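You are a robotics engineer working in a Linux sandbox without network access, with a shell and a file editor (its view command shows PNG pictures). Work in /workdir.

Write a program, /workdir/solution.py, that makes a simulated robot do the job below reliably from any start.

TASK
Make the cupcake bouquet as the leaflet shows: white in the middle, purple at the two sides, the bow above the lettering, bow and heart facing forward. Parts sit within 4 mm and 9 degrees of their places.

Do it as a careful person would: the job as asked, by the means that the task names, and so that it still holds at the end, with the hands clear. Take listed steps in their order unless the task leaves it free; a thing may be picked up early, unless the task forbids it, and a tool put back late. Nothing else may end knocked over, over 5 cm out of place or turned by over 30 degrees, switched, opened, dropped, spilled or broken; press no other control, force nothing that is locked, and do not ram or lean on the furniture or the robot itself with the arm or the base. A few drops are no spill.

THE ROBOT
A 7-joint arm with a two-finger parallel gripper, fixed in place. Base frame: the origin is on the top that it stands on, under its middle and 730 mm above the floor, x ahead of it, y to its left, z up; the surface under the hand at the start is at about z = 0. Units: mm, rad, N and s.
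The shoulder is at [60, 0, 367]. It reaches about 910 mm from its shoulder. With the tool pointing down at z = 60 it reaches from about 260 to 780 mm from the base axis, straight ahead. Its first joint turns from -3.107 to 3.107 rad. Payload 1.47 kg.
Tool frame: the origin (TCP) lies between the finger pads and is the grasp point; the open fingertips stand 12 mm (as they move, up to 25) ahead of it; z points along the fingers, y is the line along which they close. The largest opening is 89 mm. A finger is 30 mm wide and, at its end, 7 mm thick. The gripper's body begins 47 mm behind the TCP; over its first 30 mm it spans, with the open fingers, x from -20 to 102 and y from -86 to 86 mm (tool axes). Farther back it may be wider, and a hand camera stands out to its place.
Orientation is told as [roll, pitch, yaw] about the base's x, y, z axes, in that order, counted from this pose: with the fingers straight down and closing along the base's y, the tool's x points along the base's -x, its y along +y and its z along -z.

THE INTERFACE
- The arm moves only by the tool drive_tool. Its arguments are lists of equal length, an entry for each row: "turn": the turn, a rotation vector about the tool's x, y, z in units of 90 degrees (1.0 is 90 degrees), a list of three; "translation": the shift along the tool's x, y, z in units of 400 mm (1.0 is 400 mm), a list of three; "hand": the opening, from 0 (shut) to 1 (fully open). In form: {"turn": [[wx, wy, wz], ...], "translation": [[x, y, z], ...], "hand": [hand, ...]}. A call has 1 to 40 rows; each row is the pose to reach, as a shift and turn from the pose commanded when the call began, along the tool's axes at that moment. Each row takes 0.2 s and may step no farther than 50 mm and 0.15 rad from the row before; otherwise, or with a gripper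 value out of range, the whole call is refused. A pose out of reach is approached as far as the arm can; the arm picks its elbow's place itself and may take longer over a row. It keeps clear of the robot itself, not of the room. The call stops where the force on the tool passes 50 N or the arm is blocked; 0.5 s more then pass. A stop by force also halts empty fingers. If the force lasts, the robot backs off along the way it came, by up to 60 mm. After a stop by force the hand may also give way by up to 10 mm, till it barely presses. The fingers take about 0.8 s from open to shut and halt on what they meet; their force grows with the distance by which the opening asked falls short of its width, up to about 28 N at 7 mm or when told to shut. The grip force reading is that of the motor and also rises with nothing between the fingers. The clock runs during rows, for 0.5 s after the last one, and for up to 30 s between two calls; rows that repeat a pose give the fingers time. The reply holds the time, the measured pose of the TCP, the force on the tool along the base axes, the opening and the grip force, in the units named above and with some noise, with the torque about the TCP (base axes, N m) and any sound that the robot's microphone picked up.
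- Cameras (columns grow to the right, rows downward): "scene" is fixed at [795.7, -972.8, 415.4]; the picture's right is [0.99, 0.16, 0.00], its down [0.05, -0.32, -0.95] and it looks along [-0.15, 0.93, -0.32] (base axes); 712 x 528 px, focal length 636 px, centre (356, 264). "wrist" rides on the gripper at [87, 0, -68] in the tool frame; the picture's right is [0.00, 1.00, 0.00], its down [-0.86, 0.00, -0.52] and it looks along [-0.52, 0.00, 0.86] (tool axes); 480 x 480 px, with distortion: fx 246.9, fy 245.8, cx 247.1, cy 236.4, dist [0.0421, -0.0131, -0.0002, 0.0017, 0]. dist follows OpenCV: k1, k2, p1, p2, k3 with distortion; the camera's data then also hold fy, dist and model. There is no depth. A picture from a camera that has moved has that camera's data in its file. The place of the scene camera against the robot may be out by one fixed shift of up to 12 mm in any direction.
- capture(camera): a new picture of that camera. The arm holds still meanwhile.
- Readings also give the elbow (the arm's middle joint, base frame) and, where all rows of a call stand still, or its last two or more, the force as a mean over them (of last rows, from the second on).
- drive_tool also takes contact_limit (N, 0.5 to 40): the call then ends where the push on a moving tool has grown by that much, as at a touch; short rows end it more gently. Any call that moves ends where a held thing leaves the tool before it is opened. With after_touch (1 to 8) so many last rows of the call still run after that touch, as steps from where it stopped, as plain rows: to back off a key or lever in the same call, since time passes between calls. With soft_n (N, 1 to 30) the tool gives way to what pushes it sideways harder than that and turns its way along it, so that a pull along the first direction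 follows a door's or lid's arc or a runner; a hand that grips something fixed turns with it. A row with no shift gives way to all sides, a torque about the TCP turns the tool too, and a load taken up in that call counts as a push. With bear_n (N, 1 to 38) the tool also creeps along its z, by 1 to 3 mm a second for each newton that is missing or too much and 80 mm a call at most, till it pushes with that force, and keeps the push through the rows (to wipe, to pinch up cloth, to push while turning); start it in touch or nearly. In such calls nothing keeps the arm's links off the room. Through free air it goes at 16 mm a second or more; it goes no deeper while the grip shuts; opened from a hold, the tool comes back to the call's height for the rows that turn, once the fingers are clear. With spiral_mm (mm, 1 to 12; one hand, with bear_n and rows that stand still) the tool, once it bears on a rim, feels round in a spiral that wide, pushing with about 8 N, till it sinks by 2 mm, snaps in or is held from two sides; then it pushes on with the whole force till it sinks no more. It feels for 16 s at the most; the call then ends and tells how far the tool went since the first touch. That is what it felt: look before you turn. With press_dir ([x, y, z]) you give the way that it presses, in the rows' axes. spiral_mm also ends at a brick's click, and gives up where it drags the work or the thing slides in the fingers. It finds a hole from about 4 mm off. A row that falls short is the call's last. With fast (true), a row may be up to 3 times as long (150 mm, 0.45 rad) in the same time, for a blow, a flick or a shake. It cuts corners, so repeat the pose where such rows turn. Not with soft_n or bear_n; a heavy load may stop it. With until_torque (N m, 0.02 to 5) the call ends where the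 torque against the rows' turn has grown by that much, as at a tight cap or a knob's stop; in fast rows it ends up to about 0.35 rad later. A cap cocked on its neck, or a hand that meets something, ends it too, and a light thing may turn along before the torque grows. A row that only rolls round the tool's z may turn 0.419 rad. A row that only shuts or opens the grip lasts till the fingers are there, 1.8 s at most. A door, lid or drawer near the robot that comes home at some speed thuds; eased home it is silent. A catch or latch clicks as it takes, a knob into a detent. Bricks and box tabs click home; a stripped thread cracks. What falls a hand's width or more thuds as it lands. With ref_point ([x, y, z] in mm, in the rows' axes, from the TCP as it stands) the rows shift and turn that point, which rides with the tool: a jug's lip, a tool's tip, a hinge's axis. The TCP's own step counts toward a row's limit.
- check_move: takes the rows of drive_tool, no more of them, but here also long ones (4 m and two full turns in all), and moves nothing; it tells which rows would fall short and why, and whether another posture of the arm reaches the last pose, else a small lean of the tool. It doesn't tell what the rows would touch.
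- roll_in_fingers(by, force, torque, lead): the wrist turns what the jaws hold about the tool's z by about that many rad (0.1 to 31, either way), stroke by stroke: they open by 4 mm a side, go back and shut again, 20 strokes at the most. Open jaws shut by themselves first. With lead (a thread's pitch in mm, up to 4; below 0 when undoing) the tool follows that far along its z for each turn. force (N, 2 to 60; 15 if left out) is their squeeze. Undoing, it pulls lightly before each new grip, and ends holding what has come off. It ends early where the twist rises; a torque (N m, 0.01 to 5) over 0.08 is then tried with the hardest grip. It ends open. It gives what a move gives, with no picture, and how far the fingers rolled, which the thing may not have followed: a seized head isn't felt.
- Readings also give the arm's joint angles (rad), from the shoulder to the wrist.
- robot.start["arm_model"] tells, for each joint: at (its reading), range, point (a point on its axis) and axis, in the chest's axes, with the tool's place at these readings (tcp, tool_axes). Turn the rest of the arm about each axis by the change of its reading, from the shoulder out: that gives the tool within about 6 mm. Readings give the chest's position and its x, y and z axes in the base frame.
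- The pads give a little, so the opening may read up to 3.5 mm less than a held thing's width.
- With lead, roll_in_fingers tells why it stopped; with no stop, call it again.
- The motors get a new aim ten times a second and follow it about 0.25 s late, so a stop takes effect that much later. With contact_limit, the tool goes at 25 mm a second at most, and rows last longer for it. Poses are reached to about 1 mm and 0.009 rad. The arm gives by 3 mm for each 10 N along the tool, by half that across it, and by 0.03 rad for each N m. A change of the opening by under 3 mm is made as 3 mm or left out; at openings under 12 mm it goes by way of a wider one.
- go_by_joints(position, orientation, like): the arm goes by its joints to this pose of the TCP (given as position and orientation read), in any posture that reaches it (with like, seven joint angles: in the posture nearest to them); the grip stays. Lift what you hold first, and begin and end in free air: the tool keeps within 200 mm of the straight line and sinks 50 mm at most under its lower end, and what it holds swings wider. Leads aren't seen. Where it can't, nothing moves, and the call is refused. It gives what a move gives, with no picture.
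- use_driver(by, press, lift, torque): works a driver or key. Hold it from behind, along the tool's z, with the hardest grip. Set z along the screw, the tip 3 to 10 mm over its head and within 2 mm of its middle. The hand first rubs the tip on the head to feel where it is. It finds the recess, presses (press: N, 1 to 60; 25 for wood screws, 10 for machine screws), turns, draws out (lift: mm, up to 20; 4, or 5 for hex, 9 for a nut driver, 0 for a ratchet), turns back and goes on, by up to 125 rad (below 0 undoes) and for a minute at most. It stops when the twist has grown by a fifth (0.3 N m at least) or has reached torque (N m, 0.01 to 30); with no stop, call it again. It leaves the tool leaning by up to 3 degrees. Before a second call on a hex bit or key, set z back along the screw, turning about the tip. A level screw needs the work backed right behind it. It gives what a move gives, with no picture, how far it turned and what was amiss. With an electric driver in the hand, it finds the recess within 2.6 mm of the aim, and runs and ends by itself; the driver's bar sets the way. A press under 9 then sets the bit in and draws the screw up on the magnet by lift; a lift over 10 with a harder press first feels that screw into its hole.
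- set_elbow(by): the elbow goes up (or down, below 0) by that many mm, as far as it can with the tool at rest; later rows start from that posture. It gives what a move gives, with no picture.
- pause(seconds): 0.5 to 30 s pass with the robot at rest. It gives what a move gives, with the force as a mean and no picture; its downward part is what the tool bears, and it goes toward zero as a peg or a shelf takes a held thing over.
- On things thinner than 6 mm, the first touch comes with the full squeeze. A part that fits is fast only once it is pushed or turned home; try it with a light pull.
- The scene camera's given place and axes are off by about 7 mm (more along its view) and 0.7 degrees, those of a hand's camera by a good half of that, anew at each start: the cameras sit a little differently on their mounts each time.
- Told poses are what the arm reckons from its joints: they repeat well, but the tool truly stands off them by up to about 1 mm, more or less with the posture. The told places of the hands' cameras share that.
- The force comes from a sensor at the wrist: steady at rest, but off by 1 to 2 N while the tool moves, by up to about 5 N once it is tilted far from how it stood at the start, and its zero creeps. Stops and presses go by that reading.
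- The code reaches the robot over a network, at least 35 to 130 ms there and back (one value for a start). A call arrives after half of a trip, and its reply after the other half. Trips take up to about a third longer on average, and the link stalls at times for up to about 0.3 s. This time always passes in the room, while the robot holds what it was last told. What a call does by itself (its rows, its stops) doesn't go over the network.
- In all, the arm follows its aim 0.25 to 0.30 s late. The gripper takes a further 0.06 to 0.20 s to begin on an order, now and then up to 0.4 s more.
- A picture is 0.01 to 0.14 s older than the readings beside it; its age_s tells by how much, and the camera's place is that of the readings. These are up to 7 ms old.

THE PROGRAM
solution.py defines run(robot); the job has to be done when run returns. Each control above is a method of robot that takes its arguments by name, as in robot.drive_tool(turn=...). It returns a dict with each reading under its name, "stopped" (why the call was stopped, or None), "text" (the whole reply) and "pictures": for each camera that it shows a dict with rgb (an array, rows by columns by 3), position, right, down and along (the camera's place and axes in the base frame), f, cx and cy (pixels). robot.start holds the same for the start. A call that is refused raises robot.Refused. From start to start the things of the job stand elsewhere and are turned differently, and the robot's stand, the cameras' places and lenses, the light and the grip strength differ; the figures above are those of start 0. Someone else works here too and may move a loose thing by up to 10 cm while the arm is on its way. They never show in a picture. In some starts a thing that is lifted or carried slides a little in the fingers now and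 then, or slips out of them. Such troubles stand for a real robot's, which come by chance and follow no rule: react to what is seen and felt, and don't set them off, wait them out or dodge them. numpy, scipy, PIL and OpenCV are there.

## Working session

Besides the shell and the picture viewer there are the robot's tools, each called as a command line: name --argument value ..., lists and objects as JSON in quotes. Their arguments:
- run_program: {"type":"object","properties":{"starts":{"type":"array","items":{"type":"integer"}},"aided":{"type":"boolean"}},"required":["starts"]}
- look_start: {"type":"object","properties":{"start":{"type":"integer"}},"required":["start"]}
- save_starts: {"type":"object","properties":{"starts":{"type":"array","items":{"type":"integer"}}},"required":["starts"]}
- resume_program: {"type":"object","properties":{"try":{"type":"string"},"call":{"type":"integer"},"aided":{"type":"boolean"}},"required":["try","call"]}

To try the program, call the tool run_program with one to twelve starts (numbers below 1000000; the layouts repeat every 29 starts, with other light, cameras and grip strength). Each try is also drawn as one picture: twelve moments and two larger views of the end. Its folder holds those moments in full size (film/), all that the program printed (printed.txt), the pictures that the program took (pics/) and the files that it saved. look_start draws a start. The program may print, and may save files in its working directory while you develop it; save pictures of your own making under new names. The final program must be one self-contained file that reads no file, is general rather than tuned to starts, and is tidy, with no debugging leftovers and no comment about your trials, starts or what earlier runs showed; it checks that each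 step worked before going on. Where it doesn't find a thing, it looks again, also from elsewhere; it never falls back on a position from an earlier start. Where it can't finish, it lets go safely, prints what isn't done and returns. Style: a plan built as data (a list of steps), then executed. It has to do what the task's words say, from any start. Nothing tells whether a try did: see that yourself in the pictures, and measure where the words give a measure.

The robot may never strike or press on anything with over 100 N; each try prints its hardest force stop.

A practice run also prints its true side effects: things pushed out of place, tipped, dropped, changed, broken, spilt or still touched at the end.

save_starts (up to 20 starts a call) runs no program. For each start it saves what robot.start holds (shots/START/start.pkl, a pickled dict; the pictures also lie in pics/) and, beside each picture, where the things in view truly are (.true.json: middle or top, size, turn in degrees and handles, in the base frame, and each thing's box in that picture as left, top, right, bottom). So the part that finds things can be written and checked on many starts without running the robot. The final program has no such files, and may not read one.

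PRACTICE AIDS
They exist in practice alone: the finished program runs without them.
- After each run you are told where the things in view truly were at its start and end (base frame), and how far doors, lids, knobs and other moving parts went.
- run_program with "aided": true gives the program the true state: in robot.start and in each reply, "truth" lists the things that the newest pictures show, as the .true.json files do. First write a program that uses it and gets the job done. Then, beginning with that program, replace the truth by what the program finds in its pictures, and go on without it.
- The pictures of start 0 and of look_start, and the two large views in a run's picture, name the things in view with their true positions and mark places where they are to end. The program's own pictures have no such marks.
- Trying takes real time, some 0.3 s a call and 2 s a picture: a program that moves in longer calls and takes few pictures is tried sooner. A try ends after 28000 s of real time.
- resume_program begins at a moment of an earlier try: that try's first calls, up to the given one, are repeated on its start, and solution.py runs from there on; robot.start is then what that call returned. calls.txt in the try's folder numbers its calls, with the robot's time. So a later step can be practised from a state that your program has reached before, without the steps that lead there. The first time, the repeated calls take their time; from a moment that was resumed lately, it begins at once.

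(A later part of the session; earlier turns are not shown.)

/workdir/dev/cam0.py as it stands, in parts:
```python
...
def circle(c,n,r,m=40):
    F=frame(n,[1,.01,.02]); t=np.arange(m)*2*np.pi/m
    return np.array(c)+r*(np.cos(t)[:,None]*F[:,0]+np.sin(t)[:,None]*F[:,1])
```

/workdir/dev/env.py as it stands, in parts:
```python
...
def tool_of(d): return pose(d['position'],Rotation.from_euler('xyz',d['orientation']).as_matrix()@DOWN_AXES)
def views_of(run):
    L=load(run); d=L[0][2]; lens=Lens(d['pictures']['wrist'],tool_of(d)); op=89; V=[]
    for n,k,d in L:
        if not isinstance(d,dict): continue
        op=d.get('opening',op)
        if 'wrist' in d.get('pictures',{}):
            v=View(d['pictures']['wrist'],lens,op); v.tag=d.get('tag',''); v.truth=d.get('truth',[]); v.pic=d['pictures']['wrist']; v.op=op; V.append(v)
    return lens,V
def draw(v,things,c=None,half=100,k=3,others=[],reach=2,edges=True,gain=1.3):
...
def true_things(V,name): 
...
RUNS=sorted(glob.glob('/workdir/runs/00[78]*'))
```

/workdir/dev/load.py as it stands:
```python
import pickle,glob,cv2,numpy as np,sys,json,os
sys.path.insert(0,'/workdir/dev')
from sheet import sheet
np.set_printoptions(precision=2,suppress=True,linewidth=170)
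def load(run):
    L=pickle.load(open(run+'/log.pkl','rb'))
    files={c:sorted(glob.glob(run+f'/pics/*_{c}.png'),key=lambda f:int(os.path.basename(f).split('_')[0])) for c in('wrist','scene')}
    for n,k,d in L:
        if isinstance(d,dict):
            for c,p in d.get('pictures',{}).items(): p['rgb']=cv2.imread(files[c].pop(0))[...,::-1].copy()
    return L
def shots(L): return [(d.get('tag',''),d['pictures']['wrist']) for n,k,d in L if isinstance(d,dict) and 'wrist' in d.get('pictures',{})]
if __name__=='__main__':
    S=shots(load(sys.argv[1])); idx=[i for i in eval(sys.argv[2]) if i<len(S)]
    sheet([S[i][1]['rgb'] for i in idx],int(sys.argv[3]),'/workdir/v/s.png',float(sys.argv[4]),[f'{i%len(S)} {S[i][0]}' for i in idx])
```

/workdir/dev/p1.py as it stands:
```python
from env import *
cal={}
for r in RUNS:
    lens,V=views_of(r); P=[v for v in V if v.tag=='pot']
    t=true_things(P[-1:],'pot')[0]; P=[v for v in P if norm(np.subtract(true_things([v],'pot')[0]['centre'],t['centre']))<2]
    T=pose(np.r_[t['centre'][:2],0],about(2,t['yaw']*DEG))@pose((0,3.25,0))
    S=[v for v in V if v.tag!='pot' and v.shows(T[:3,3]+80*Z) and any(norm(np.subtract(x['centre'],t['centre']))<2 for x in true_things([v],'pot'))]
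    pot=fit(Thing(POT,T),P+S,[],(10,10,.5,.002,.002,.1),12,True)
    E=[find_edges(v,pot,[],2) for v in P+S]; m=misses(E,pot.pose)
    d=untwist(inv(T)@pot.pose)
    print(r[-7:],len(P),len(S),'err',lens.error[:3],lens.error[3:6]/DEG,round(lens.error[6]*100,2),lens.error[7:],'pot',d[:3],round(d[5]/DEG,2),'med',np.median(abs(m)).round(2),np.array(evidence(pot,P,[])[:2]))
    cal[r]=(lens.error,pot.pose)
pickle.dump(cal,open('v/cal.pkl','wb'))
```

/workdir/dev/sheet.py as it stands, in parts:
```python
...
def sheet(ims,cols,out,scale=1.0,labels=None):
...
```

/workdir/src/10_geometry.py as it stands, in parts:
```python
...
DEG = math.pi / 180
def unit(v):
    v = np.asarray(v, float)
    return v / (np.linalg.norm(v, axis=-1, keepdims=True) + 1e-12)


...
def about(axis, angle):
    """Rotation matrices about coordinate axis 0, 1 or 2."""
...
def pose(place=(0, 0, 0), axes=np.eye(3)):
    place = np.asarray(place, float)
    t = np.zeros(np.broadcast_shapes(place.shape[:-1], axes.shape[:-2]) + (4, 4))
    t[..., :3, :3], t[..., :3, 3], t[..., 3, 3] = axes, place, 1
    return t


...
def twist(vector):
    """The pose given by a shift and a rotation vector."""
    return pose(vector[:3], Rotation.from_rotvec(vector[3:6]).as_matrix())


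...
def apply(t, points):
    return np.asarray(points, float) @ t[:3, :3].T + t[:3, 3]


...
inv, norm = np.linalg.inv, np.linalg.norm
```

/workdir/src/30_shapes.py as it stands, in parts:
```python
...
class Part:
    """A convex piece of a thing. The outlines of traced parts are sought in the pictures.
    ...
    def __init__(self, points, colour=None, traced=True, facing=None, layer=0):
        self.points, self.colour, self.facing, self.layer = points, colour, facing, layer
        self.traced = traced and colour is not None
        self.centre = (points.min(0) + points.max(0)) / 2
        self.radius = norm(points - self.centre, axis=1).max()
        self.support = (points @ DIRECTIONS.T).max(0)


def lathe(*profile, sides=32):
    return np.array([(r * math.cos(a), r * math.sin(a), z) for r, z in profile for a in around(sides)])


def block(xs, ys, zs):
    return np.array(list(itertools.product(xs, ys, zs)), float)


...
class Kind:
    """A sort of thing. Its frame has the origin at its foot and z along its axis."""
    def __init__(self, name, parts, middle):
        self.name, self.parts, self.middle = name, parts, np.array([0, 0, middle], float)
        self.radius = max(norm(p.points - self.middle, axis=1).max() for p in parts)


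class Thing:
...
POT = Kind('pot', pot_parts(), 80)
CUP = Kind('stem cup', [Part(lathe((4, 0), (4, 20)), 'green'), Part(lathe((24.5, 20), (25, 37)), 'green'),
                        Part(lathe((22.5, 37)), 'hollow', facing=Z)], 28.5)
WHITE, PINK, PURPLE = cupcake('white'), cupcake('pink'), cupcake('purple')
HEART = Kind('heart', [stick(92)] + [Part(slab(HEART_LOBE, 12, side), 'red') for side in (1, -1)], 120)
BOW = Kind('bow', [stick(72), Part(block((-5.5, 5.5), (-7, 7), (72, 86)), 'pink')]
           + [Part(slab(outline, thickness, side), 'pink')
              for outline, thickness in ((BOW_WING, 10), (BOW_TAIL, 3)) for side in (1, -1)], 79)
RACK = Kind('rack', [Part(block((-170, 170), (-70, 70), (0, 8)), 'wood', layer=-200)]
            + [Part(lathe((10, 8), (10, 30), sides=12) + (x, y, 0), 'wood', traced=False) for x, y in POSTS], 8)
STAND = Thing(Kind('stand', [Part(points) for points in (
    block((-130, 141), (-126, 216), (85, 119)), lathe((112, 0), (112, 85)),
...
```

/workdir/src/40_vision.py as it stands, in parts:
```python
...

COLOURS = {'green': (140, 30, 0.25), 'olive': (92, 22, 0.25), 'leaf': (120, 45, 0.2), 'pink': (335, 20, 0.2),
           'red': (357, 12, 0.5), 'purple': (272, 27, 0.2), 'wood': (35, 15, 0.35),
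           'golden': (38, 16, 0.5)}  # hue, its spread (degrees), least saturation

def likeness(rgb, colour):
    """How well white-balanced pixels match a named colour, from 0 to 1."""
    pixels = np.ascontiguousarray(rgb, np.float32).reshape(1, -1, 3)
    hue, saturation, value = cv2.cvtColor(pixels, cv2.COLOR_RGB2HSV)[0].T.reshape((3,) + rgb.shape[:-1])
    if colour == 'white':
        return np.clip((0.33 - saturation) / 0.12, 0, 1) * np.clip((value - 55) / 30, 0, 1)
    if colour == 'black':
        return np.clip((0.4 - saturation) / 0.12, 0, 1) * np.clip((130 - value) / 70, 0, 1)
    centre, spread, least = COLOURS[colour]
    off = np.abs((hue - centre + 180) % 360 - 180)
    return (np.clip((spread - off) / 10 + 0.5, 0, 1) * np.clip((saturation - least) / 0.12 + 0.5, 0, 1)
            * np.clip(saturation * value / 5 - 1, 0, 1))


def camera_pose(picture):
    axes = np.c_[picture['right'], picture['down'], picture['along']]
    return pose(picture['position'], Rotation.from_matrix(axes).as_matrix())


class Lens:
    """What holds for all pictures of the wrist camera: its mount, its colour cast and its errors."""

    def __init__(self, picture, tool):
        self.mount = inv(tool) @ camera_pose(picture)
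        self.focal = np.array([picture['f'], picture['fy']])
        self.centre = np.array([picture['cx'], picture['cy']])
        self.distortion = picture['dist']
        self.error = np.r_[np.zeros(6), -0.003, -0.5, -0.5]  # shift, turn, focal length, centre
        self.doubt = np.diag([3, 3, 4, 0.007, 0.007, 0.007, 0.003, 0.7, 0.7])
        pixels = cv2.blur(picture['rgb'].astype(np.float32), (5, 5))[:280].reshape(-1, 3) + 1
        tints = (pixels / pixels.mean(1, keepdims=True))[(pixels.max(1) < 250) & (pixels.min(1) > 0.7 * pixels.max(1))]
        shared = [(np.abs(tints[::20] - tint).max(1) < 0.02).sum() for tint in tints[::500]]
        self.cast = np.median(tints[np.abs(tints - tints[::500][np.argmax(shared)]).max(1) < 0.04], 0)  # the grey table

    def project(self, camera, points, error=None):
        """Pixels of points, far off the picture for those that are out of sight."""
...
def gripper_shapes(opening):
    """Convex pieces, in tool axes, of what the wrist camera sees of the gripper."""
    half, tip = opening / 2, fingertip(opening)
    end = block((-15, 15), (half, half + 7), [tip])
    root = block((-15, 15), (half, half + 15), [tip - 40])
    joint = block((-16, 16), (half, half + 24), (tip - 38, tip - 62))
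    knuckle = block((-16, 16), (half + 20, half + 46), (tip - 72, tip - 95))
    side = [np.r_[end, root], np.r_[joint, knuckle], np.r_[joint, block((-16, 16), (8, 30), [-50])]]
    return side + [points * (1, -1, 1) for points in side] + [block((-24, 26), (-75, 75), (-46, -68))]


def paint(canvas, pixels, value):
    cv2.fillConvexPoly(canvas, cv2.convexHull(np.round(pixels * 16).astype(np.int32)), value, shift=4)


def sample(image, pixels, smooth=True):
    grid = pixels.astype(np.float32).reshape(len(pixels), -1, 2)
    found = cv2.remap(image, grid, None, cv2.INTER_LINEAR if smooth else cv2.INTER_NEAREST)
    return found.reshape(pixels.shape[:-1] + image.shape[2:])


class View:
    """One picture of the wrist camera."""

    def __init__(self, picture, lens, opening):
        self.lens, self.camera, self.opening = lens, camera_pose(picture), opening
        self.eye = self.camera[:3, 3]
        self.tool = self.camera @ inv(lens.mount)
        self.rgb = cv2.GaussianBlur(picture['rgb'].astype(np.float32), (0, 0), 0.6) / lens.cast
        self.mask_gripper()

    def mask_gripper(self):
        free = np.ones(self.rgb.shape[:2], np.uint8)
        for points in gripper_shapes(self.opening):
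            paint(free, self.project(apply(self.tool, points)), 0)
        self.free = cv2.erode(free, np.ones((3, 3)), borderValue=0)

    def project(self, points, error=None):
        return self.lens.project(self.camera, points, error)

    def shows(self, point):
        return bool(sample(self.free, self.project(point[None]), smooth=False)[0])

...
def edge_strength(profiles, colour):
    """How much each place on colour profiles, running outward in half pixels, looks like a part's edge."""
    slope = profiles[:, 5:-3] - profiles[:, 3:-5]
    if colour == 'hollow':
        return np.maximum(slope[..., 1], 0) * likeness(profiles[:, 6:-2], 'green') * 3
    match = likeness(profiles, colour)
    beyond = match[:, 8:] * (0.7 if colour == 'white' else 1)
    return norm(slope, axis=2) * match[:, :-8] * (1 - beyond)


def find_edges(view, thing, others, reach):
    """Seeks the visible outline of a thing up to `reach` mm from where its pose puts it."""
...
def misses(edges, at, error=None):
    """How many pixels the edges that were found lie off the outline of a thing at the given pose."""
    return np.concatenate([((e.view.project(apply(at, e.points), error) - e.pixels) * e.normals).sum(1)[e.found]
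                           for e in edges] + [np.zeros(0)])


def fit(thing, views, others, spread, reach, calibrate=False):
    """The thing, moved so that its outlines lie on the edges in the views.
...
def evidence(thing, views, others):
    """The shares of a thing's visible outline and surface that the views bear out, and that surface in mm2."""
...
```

View /workdir/v/s.png

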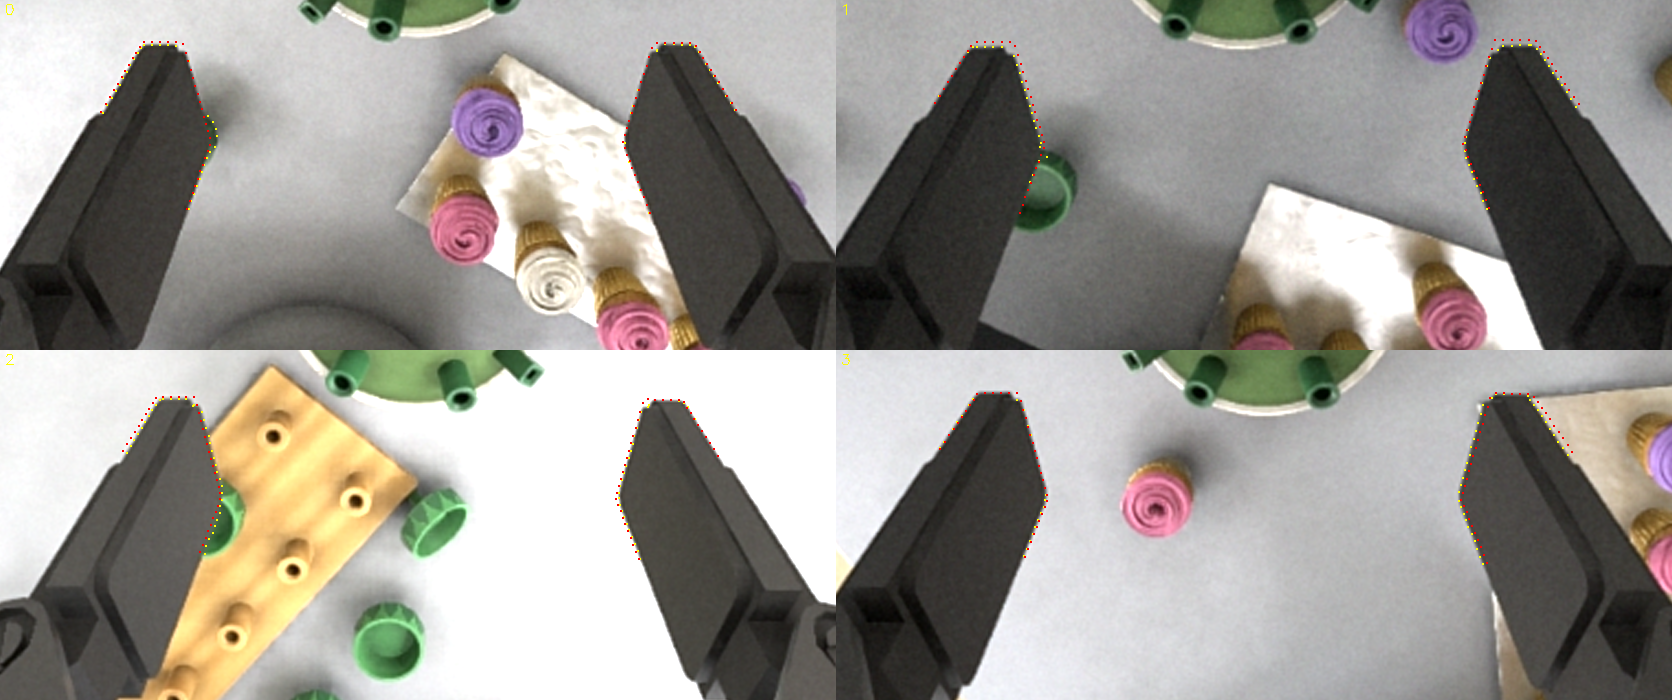

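```bash
cd /workdir && python3 - <<'E'
s=open('src/40_vision.py').read()
a=s.index("        self.mask_gripper()"); b=s.index("    def project(self, points")
s=s[:a]+'''        free = np.ones(self.rgb.shape[:2], np.uint8)
        for points in gripper_shapes(opening) if opening is not None else ():
            paint(free, self.project(apply(self.tool, points)), 0)
        self.free = cv2.erode(free, np.ones((3, 3)), borderValue=0)

'''+s[b:]
s=s.replace("self.lens, self.camera, self.opening = lens, camera_pose(picture), opening","self.lens, self.camera = lens, camera_pose(picture)")
s=s.replace('"""One picture of the wrist camera."""','"""One picture of the wrist camera; given the opening, the gripper is masked out."""').replace("def __init__(self, picture, lens, opening):","def __init__(self, picture, lens, opening=None):")
s=s.replace('''    end = block((-15, 15), (half, half + 7), [tip])
    root = block((-15, 15), (half, half + 15), [tip - 40])''','''    end = block((-15, 15), (half, half + 8), [tip])
    root = block((-15, 15), (half, half + 12), [tip - 40])''')
s+='''

def lens_from_fingers(pictures, mount):
    """A lens corrected so that the fully open fingers show where they really are."""
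    trials = []
    for picture in pictures:
        lens = Lens(pictures[0], mount)
        view = View(picture, lens)
        fingers = fit(Thing(FINGERS, view.tool), [view], [], (0.2, 0.2, 0.3, 0.003, 0.003, 0.003), 12, calibrate=True)
        trials.append((evidence(fingers, [view], []).outline, lens))
    return max(trials, key=lambda trial: trial[0])[1]
'''
s=s.replace('''    def __init__(self, picture, tool):
        self.mount = inv(tool) @ camera_pose(picture)''','''    def __init__(self, picture, mount):
        self.mount = mount''')
open('src/40_vision.py','w').write(s)
s=open('src/30_shapes.py').read()
s=s.replace("STAND = Thing(","""FINGERS = Kind('fingers', [part for s in (1, -1) for part in (
    Part(block((-14.8, 14.8), (s * 44.4, s * 52), (-12, 12.1)), 'black'),
    Part(block((-20, 20), (s * 41, s * 65), (-28, -8)), layer=100))], 0)
STAND = Thing(""")
open('src/30_shapes.py','w').write(s)
s=open('dev/env.py').read()
s=s.replace("def views_of(run):","def views_of(run,cal=True):").replace("lens=Lens(d['pictures']['wrist'],tool_of(d)); op=89; V=[]","""mount=inv(tool_of(d))@camera_pose(d['pictures']['wrist']); op=89; V=[]
    if cal is False: lens=lens_from_fingers([p for t,p in shots(L)[:6]],mount)
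    else:
        lens=Lens(d['pictures']['wrist'],mount); lens.error=pickle.load(open('/workdir/v/cal.pkl','rb'))[run][0] if cal is True else cal""")
open('dev/env.py','w').write(s)
E
sed -i 's/lens,V=views_of(r); P/lens,V=views_of(r,False); e0=lens.error.copy(); P/; s/print(r\[-7:\],/print(r[-7:],e0[:3],/' dev/p1.py; python3 dev/p1.py
cat > dev/s1.py <<'E'
from env import *
import itertools
def mk(which,prof,col='pink'):
    if which=='cup': return Kind('stem cup',[Part(lathe(*prof[0]),'green'),Part(lathe(*prof[1]),'green'),Part(lathe(*prof[2]),'hollow',facing=Z)],28.5)
    return Kind(col+' cupcake',[Part(lathe(*prof[0]),'golden'),Part(lathe(*prof[1]),col)],28)
which=sys.argv[1]
prof=[np.array(p,float) for p in ([[(4,0),(4,20)],[(24.5,20),(25,29),(25,37)],[(22.5,37)]] if which=='cup' else [[(18,0),(24.5,25),(24,29)],[(22.5,31),(23.5,34),(20,41),(12,47)]])]
I=[]
for r in RUNS:
    lens,V=views_of(r); alls=[]
    for t in true_things(V,'cup'):
        if 'board' in t['name']: continue
        k=CUP if 'stem' in t['name'] else globals()[t['name'].split()[0].upper()]
        th=Thing(k,pose(np.r_[t['centre'][:2],t['centre'][2]-t['size'][2]/2 if t['tilt'] else t['foot_top_z'][0]])); th.t=t; alls.append(th)
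    for th in alls:
        if (th.kind is CUP)!=(which=='cup') or th.t['tilt']>0: continue
        W=[v for v in V if v.shows(th.middle) and norm(v.eye-th.middle)<330]
        if len(W)>=3 and min(norm(v.eye-th.middle) for v in W)<230: I.append([th,W,[o for o in alls if o is not th],th.pose.copy()])
    for v in V:
        if not any(v in i[1] for i in I): v.rgb=v.pic=None
print(len(I))
for it in range(5):
    n=sum(p.size for p in prof); A=np.eye(n)*1.; g=np.zeros(n); allr=[]
    for inst in I:
        th,W,others,T0=inst; K=mk(which,prof,th.t['name'].split()[0]); sp=np.array((3,3,.4,.005,.005,1e-4))
        f=fit(Thing(K,T0),W,others,sp,3); th.pose=f.pose; th.kind=K; R=[];J=[]; o=0
        for i,part in enumerate(K.parts):
            for p in K.parts: p.traced=p is part
            E=[find_edges(v,f,others,2) for v in W]; r0=misses(E,f.pose); Jp=np.zeros((len(r0),n+6))
            for j in range(len(prof[i])):
                for c in (0,1):
                    E2=[e._replace(points=e.points+.01*np.interp(e.points[:,2],prof[i][:,1],np.eye(len(prof[i]))[j])[:,None]*(Z if c else unit(e.points*[1,1,0]))) for e in E]
                    Jp[:,o+2*j+c]=(misses(E2,f.pose)-r0)*100
            for j in range(6): Jp[:,n+j]=(misses(E,f.pose@twist(np.eye(6)[j]*sp*.01))-r0)*100
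            o+=prof[i].size; R.append(r0); J.append(Jp)
        for p in K.parts: p.traced=True
        r0=np.concatenate(R); J=np.vstack(J); Wt=J.T/(4*(.16+r0**2)); H=Wt@J; b=Wt@r0; H[n:,n:]+=np.eye(6); b[n+2]+=(f.pose[2,3]-T0[2,3])/.4; allr.append(r0)
        S=H[:n,n:]@inv(H[n:,n:]); A+=H[:n,:n]-S@H[n:,:n]; g+=b[:n]-S@b[n:]
    dx=-np.linalg.solve(A,g); o=0
    for p in prof: p+=dx[o:o+p.size].reshape(-1,2); o+=p.size
    print(np.median(abs(np.concatenate(allr))).round(3),[p.round(1).tolist() for p in prof])
d=np.array([i[0].pose[:3,3]-i[3][:3,3] for i in I]); print(d.mean(0),d.std(0))
ev=np.array([evidence(i[0],i[1],i[2])[:2] for i in I]); print(np.percentile(ev,[0,10,50],axis=0))
ims=[]
for th,W,others,T0 in I[::max(1,len(I)//12)][:12]:
    v=min(W,key=lambda v:norm(v.eye-th.middle)); ims.append(draw(v,[th],half=55,k=3.2,others=others))
sheet(ims,4,'v/s.png')
E
python3 dev/s1.py cup; cp v/s.png v/a.png; python3 dev/s1.py cake
```

```text
start11 [-1.38 -5.49  1.32] 4 5 err [-2.11 -5.49  1.29] [ 0.09  0.52 -0.11] -0.07 [-0.25 -0.72] pot [-0.61  1.22  0.25] 0.5 med 0.25 [0.93 0.91]
start28 [-0.53 -2.72  4.02] 5 8 err [-1.06 -2.01  3.71] [0.11 0.05 0.22] -0.14 [-0.58 -0.25] pot [ 0.66 -0.07  0.26] -0.22 med 0.27 [0.93 0.92]
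_start0 [-1.26 -1.08 -3.63] 5 9 err [-1.04 -0.72 -3.23] [ 0.07 -0.03 -0.13] -0.41 [-0.23 -0.48] pot [0.82 0.36 0.08] -0.01 med 0.21 [0.95 0.92]
start10 [0.92 1.87 1.63] 5 6 err [0.07 2.36 2.57] [ 0.11 -0.08 -0.03] -0.75 [-1.29 -0.26] pot [-1.01  0.45  0.14] 0.13 med 0.28 [0.93 0.91]
start13 [-2.63  1.55  0.3 ] 5 6 err [-2.81  1.75  0.14] [ 0.28 -0.18 -0.27] -0.29 [-0.41 -0.63] pot [-0.45  0.54  0.49] 0.27 med 0.23 [0.94 0.93]
start16 [-1.18 -0.88  1.88] 5 6 err [-1.08 -0.02  1.61] [ 0.09 -0.16  0.5 ] -0.18 [-0.29 -0.34] pot [-0.46 -0.56  0.28] -0.1 med 0.22 [0.94 0.92]
start18 [ 3.02 -5.73  0.57] 5 6 err [ 3.   -5.88  0.83] [0.05 0.13 0.73] -0.35 [-0.35 -0.3 ] pot [ 1.52 -0.04  0.54] 0.15 med 0.21 [0.94 0.92]
_start2 [-3.21  0.31 -3.68] 3 0 err [-5.16 -0.15 -3.51] [-0.31  0.36 -0.22] -0.35 [-1.56 -0.81] pot [ 0.09  1.09 -0.03] 0.44 med 0.24 [0.91 0.93]
start20 [0.14 2.97 6.97] 5 5 err [-0.13  3.27  6.27] [-0.31  0.01  0.07] -0.03 [-1.21 -0.45] pot [ 0.04 -0.89  0.55] -0.24 med 0.27 [0.92 0.92]
start25 [-4.14  2.83 -1.05] 5 5 err [-3.27  1.73  0.07] [-0.52 -0.38 -0.02] -0.58 [-0.07 -0.73] pot [ 0.08 -0.28  0.18] -0.0 med 0.25 [0.94 0.93]
_start4 [-2.98  3.01  1.11] 4 6 err [-3.34  2.78  1.55] [-0.42  0.17 -0.04] -0.29 [-1.1 -0.4] pot [0.98 0.42 0.02] -0.53 med 0.21 [0.95 0.94]
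_start8 [3.62 1.72 0.14] 5 7 err [ 3.92  2.1  -0.24] [ 0.5  -0.04 -0.21] -0.44 [ 0.11 -1.04] pot [-0.05  0.88  0.44] -0.11 med 0.25 [0.93 0.92]
9
0.318 [[[4.0, 0.0], [4.0, 20.0]], [[24.6, 19.4], [25.0, 29.0], [25.0, 36.0]], [[22.6, 35.9]]]
0.31 [[[4.0, 0.0], [4.0, 20.0]], [[24.7, 19.6], [25.0, 29.2], [25.0, 35.9]], [[22.6, 35.8]]]
0.305 [[[4.0, 0.0], [4.0, 20.0]], [[24.8, 19.8], [25.0, 29.4], [25.0, 35.9]], [[22.6, 35.8]]]
0.305 [[[4.0, 0.0], [4.0, 20.0]], [[24.8, 19.9], [25.0, 29.5], [25.1, 35.8]], [[22.6, 35.8]]]
0.303 [[[4.0, 0.0], [4.0, 20.0]], [[24.8, 20.1], [25.1, 29.5], [25.1, 35.8]], [[22.6, 35.8]]]
[ 0.39 -0.45  0.01] [0.84 0.35 0.21]
[[0.66 0.71]
 [0.69 0.73]
 [0.77 0.8 ]]
20
0.587 [[[17.6, -0.4], [24.5, 25.3], [23.6, 28.9]], [[22.7, 31.4], [23.5, 34.1], [20.5, 40.6], [11.8, 46.8]]]
0.582 [[[17.2, -0.9], [24.4, 25.7], [23.4, 28.9]], [[22.8, 31.8], [23.6, 34.3], [20.8, 40.4], [11.7, 46.5]]]
0.57 [[[16.9, -1.2], [24.4, 26.1], [23.3, 28.9]], [[22.9, 32.1], [23.6, 34.3], [21.1, 40.2], [11.7, 46.0]]]
0.555 [[[16.6, -1.5], [24.4, 26.4], [23.3, 28.9]], [[23.0, 32.3], [23.6, 34.2], [21.4, 40.1], [11.8, 45.6]]]
0.534 [[[16.5, -1.6], [24.4, 26.7], [23.3, 28.9]], [[23.1, 32.5], [23.6, 34.2], [21.6, 39.9], [11.8, 45.2]]]
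[-0.12  0.29  0.03] [0.81 0.6  0.28]
[[0.43 0.8 ]
 [0.5  0.83]
 [0.6  0.87]]
```

View /workdir/v/a.png

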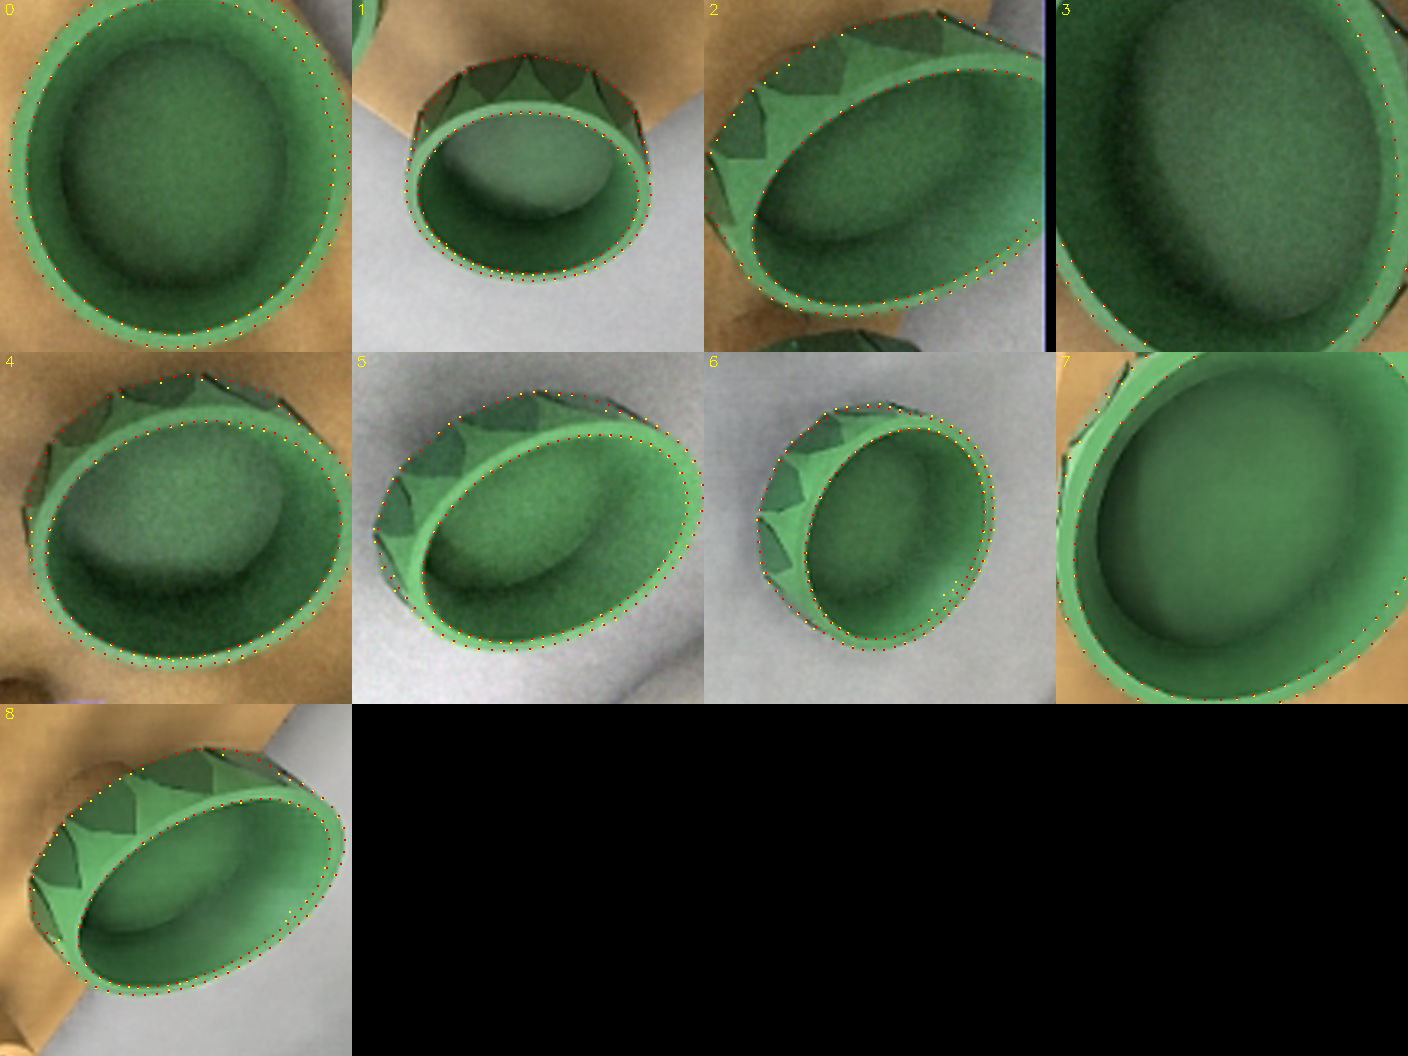

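View /workdir/v/s.png

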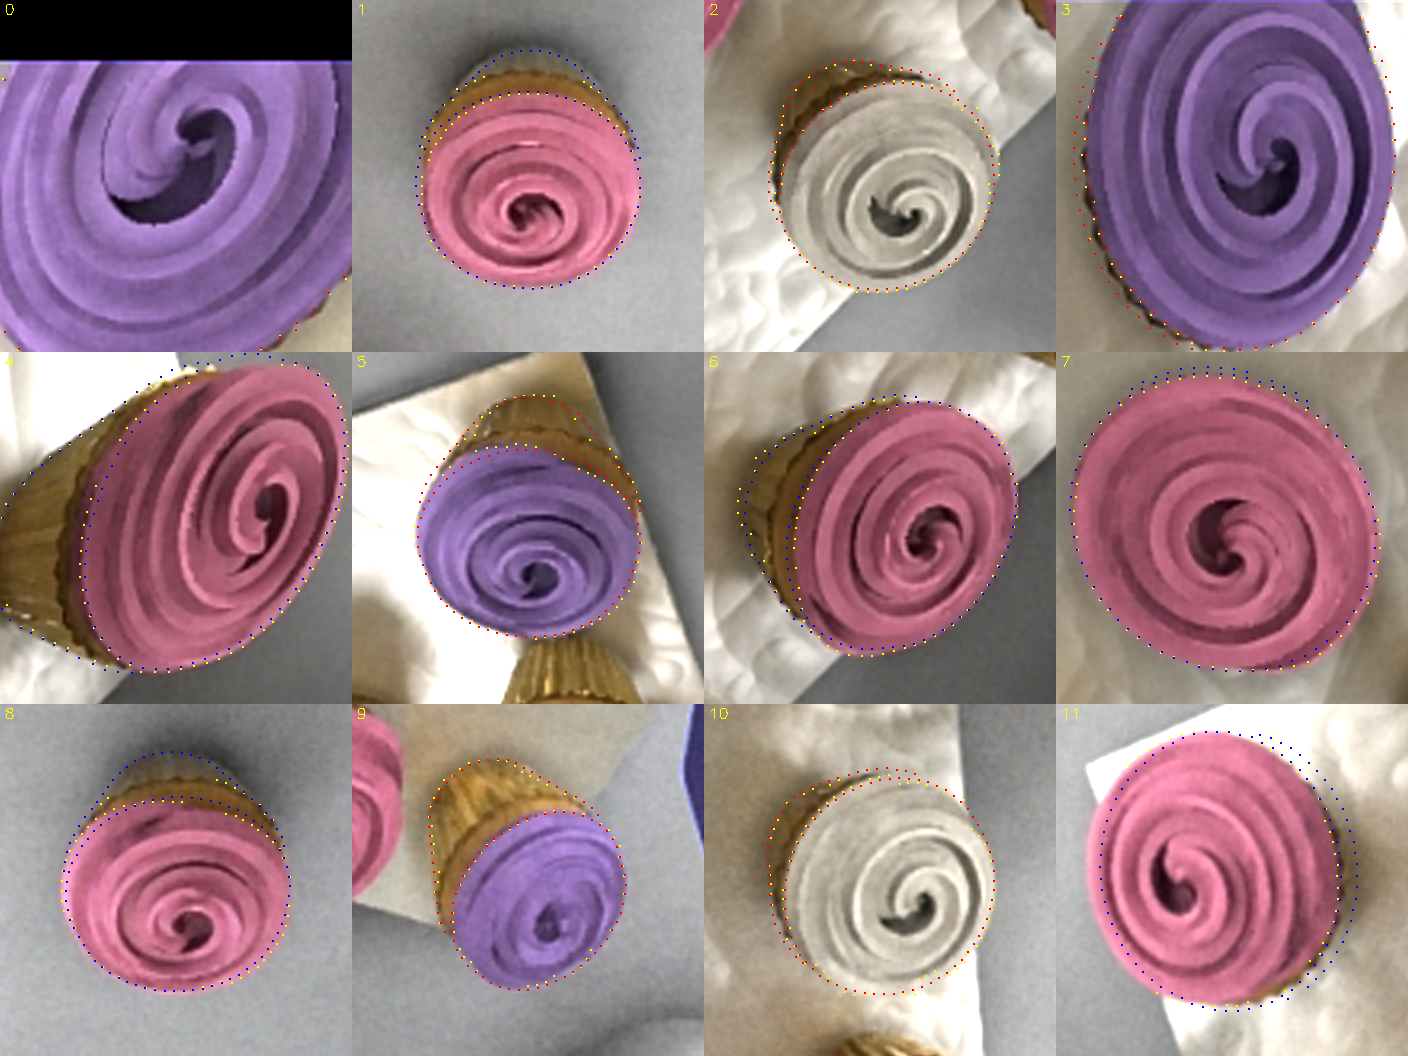

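```bash
cd /workdir && python3 - <<'E'
s=open('src/40_vision.py').read()
a=s.index("COLOURS = {"); b=s.index("def likeness")
s=s[:a]+'''COLOURS = {  # hue and its spread in degrees, then the saturations from which it counts at all and in full
    'green': (140, 30, 0.12, 0.3), 'olive': (92, 22, 0.18, 0.3), 'leaf': (120, 45, 0.14, 0.26),
    'pink': (335, 20, 0.12, 0.3), 'red': (357, 13, 0.4, 0.58), 'purple': (272, 27, 0.12, 0.28),
    'wood': (35, 15, 0.28, 0.45), 'golden': (38, 17, 0.25, 0.62)}


'''+s[b:]
s=s.replace("centre, spread, least = COLOURS","centre, spread, low, high = COLOURS").replace("np.clip((saturation - least) / 0.12 + 0.5, 0, 1)","np.clip((saturation - low) / (high - low), 0, 1)")
s=s.replace("return norm(slope, axis=2) * match[:, :-8] * (1 - beyond)","return norm(slope, axis=2) * np.maximum(match[:, :-8] - beyond, 0)")
open('src/40_vision.py','w').write(s)
s=open('src/30_shapes.py').read()
s=s.replace("lathe((24.5, 20), (25, 37))","lathe((24.8, 20.2), (25.1, 36.2))").replace("lathe((22.5, 37))","lathe((22.6, 36.2))")
open('src/30_shapes.py','w').write(s)
E
python3 dev/s1.py cake
cat > dev/r1.py <<'E'
from env import *
def rect(v,T,xs,ys,res,step):
    gx,gy=np.meshgrid(np.arange(*xs,res),np.arange(ys[1],ys[0],-res))
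    im=np.clip(sample(v.rgb,v.project(apply(T,np.stack([gx,gy,0*gx],-1))))*1.2,0,255).astype(np.uint8)
    for x in range(-500,500,step):
        for y in range(-500,500,step):
            cv2.circle(im,(int((x-xs[0])/res),int((ys[1]-y)/res)),2 if x%(5*step)==0 and y%(5*step)==0 else 1,(0,0,255),-1)
    return im
A=[];B=[];C=[]
for r in RUNS:
    lens,V=views_of(r)
    for name,K in (('heart',HEART),('bow',BOW)):
        for t in true_things(V,name)[:1]:
            th=Thing(K,pose(np.r_[t['centre'][:2],8],about(2,t['yaw']*DEG))); W=[v for v in V if v.shows(th.middle)]
            f=fit(th,W,[],(2,2,.3,.02,.02,.03),3); v=min(W,key=lambda v:norm(v.eye-th.middle)/abs(unit(v.eye-th.middle)@th.pose[:3,1])); c=unit(v.eye-th.middle)@th.pose[:3,1]
            A.append((name,norm(v.eye-th.middle)/abs(c),rect(v,f.pose@pose((0,np.sign(c)*5.5,0),about(0,math.pi/2)),(-40,40),(80,150) if K is HEART else (40,110),.2,10)))
    for t in true_things(V,'leaflet')[:1]:
        T=pose(np.r_[t['centre'][:2],0],about(2,t['yaw']*DEG)); P=T@pose((0,-96,0),about(0,59*DEG)); c=apply(P,(0,150,0))
        W=[v for v in V if v.shows(apply(P,(150,150,0))) and v.shows(apply(P,(-150,150,0)))]; print(r[-7:],t['centre'],t['yaw'],t['size'],[round(float(unit(v.eye-c)@P[:3,2]),2) for v in V[1:11] if v.shows(c)])
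        W.sort(key=lambda v:-unit(v.eye-c)@P[:3,2])
        if len(W)>1 and len(B)<4: B+=[rect(v,P,(-240,240),(-30,340),1.2,20) for v in W[:2]]
    for t in true_things(V,'stem board')[:1]:
        th=Thing(RACK,pose(np.r_[t['centre'][:2],0],about(2,t['yaw']*DEG))); W=[v for v in V if v.shows(th.middle)]; f=fit(th,W,[],(2,2,.3,.002,.002,.03),3)
        v=max(W,key=lambda v:unit(v.eye-th.middle)[2]**3/norm(v.eye-th.middle)); C.append(rect(v,f.pose@pose((0,0,30)),(-200,200),(-90,90),.5,10))
A.sort(key=lambda a:a[1]); row=[a[2] for a in A if a[0]=='heart'][:2]+[a[2] for a in A if a[0]=='bow'][:2]
rows=[np.hstack(x) for x in (row,B[:4],C[:2])]; w=max(x.shape[1] for x in rows)
cv2.imwrite('v/s.png',np.vstack([np.pad(x,((0,0),(0,w-x.shape[1]),(0,0))) for x in rows])[...,::-1])
E
python3 dev/r1.py
```

```text
20
0.601 [[[17.7, -0.3], [24.5, 25.5], [23.8, 29.0]], [[22.7, 31.5], [23.5, 34.2], [20.5, 40.6], [11.8, 46.9]]]
0.575 [[[17.3, -0.7], [24.4, 26.0], [23.5, 28.9]], [[22.8, 31.9], [23.6, 34.3], [20.9, 40.4], [11.7, 46.6]]]
0.552 [[[17.1, -0.9], [24.4, 26.5], [23.4, 28.9]], [[23.0, 32.2], [23.6, 34.3], [21.2, 40.2], [11.7, 46.2]]]
0.532 [[[17.0, -1.0], [24.4, 26.8], [23.4, 28.9]], [[23.1, 32.4], [23.6, 34.2], [21.4, 40.0], [11.7, 45.6]]]
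0.513 [[[17.0, -1.1], [24.4, 27.1], [23.4, 28.9]], [[23.2, 32.5], [23.6, 34.1], [21.6, 39.9], [11.7, 45.3]]]
[-0.14  0.27  0.  ] [0.8  0.6  0.27]
[[0.43 0.83]
 [0.55 0.84]
 [0.62 0.87]]
_start4 [534.0, -119.0, 133.0] -74.0 [420.0, 193.0, 265.0] [0.44, 0.82, 0.97, 0.79, 0.42]
```

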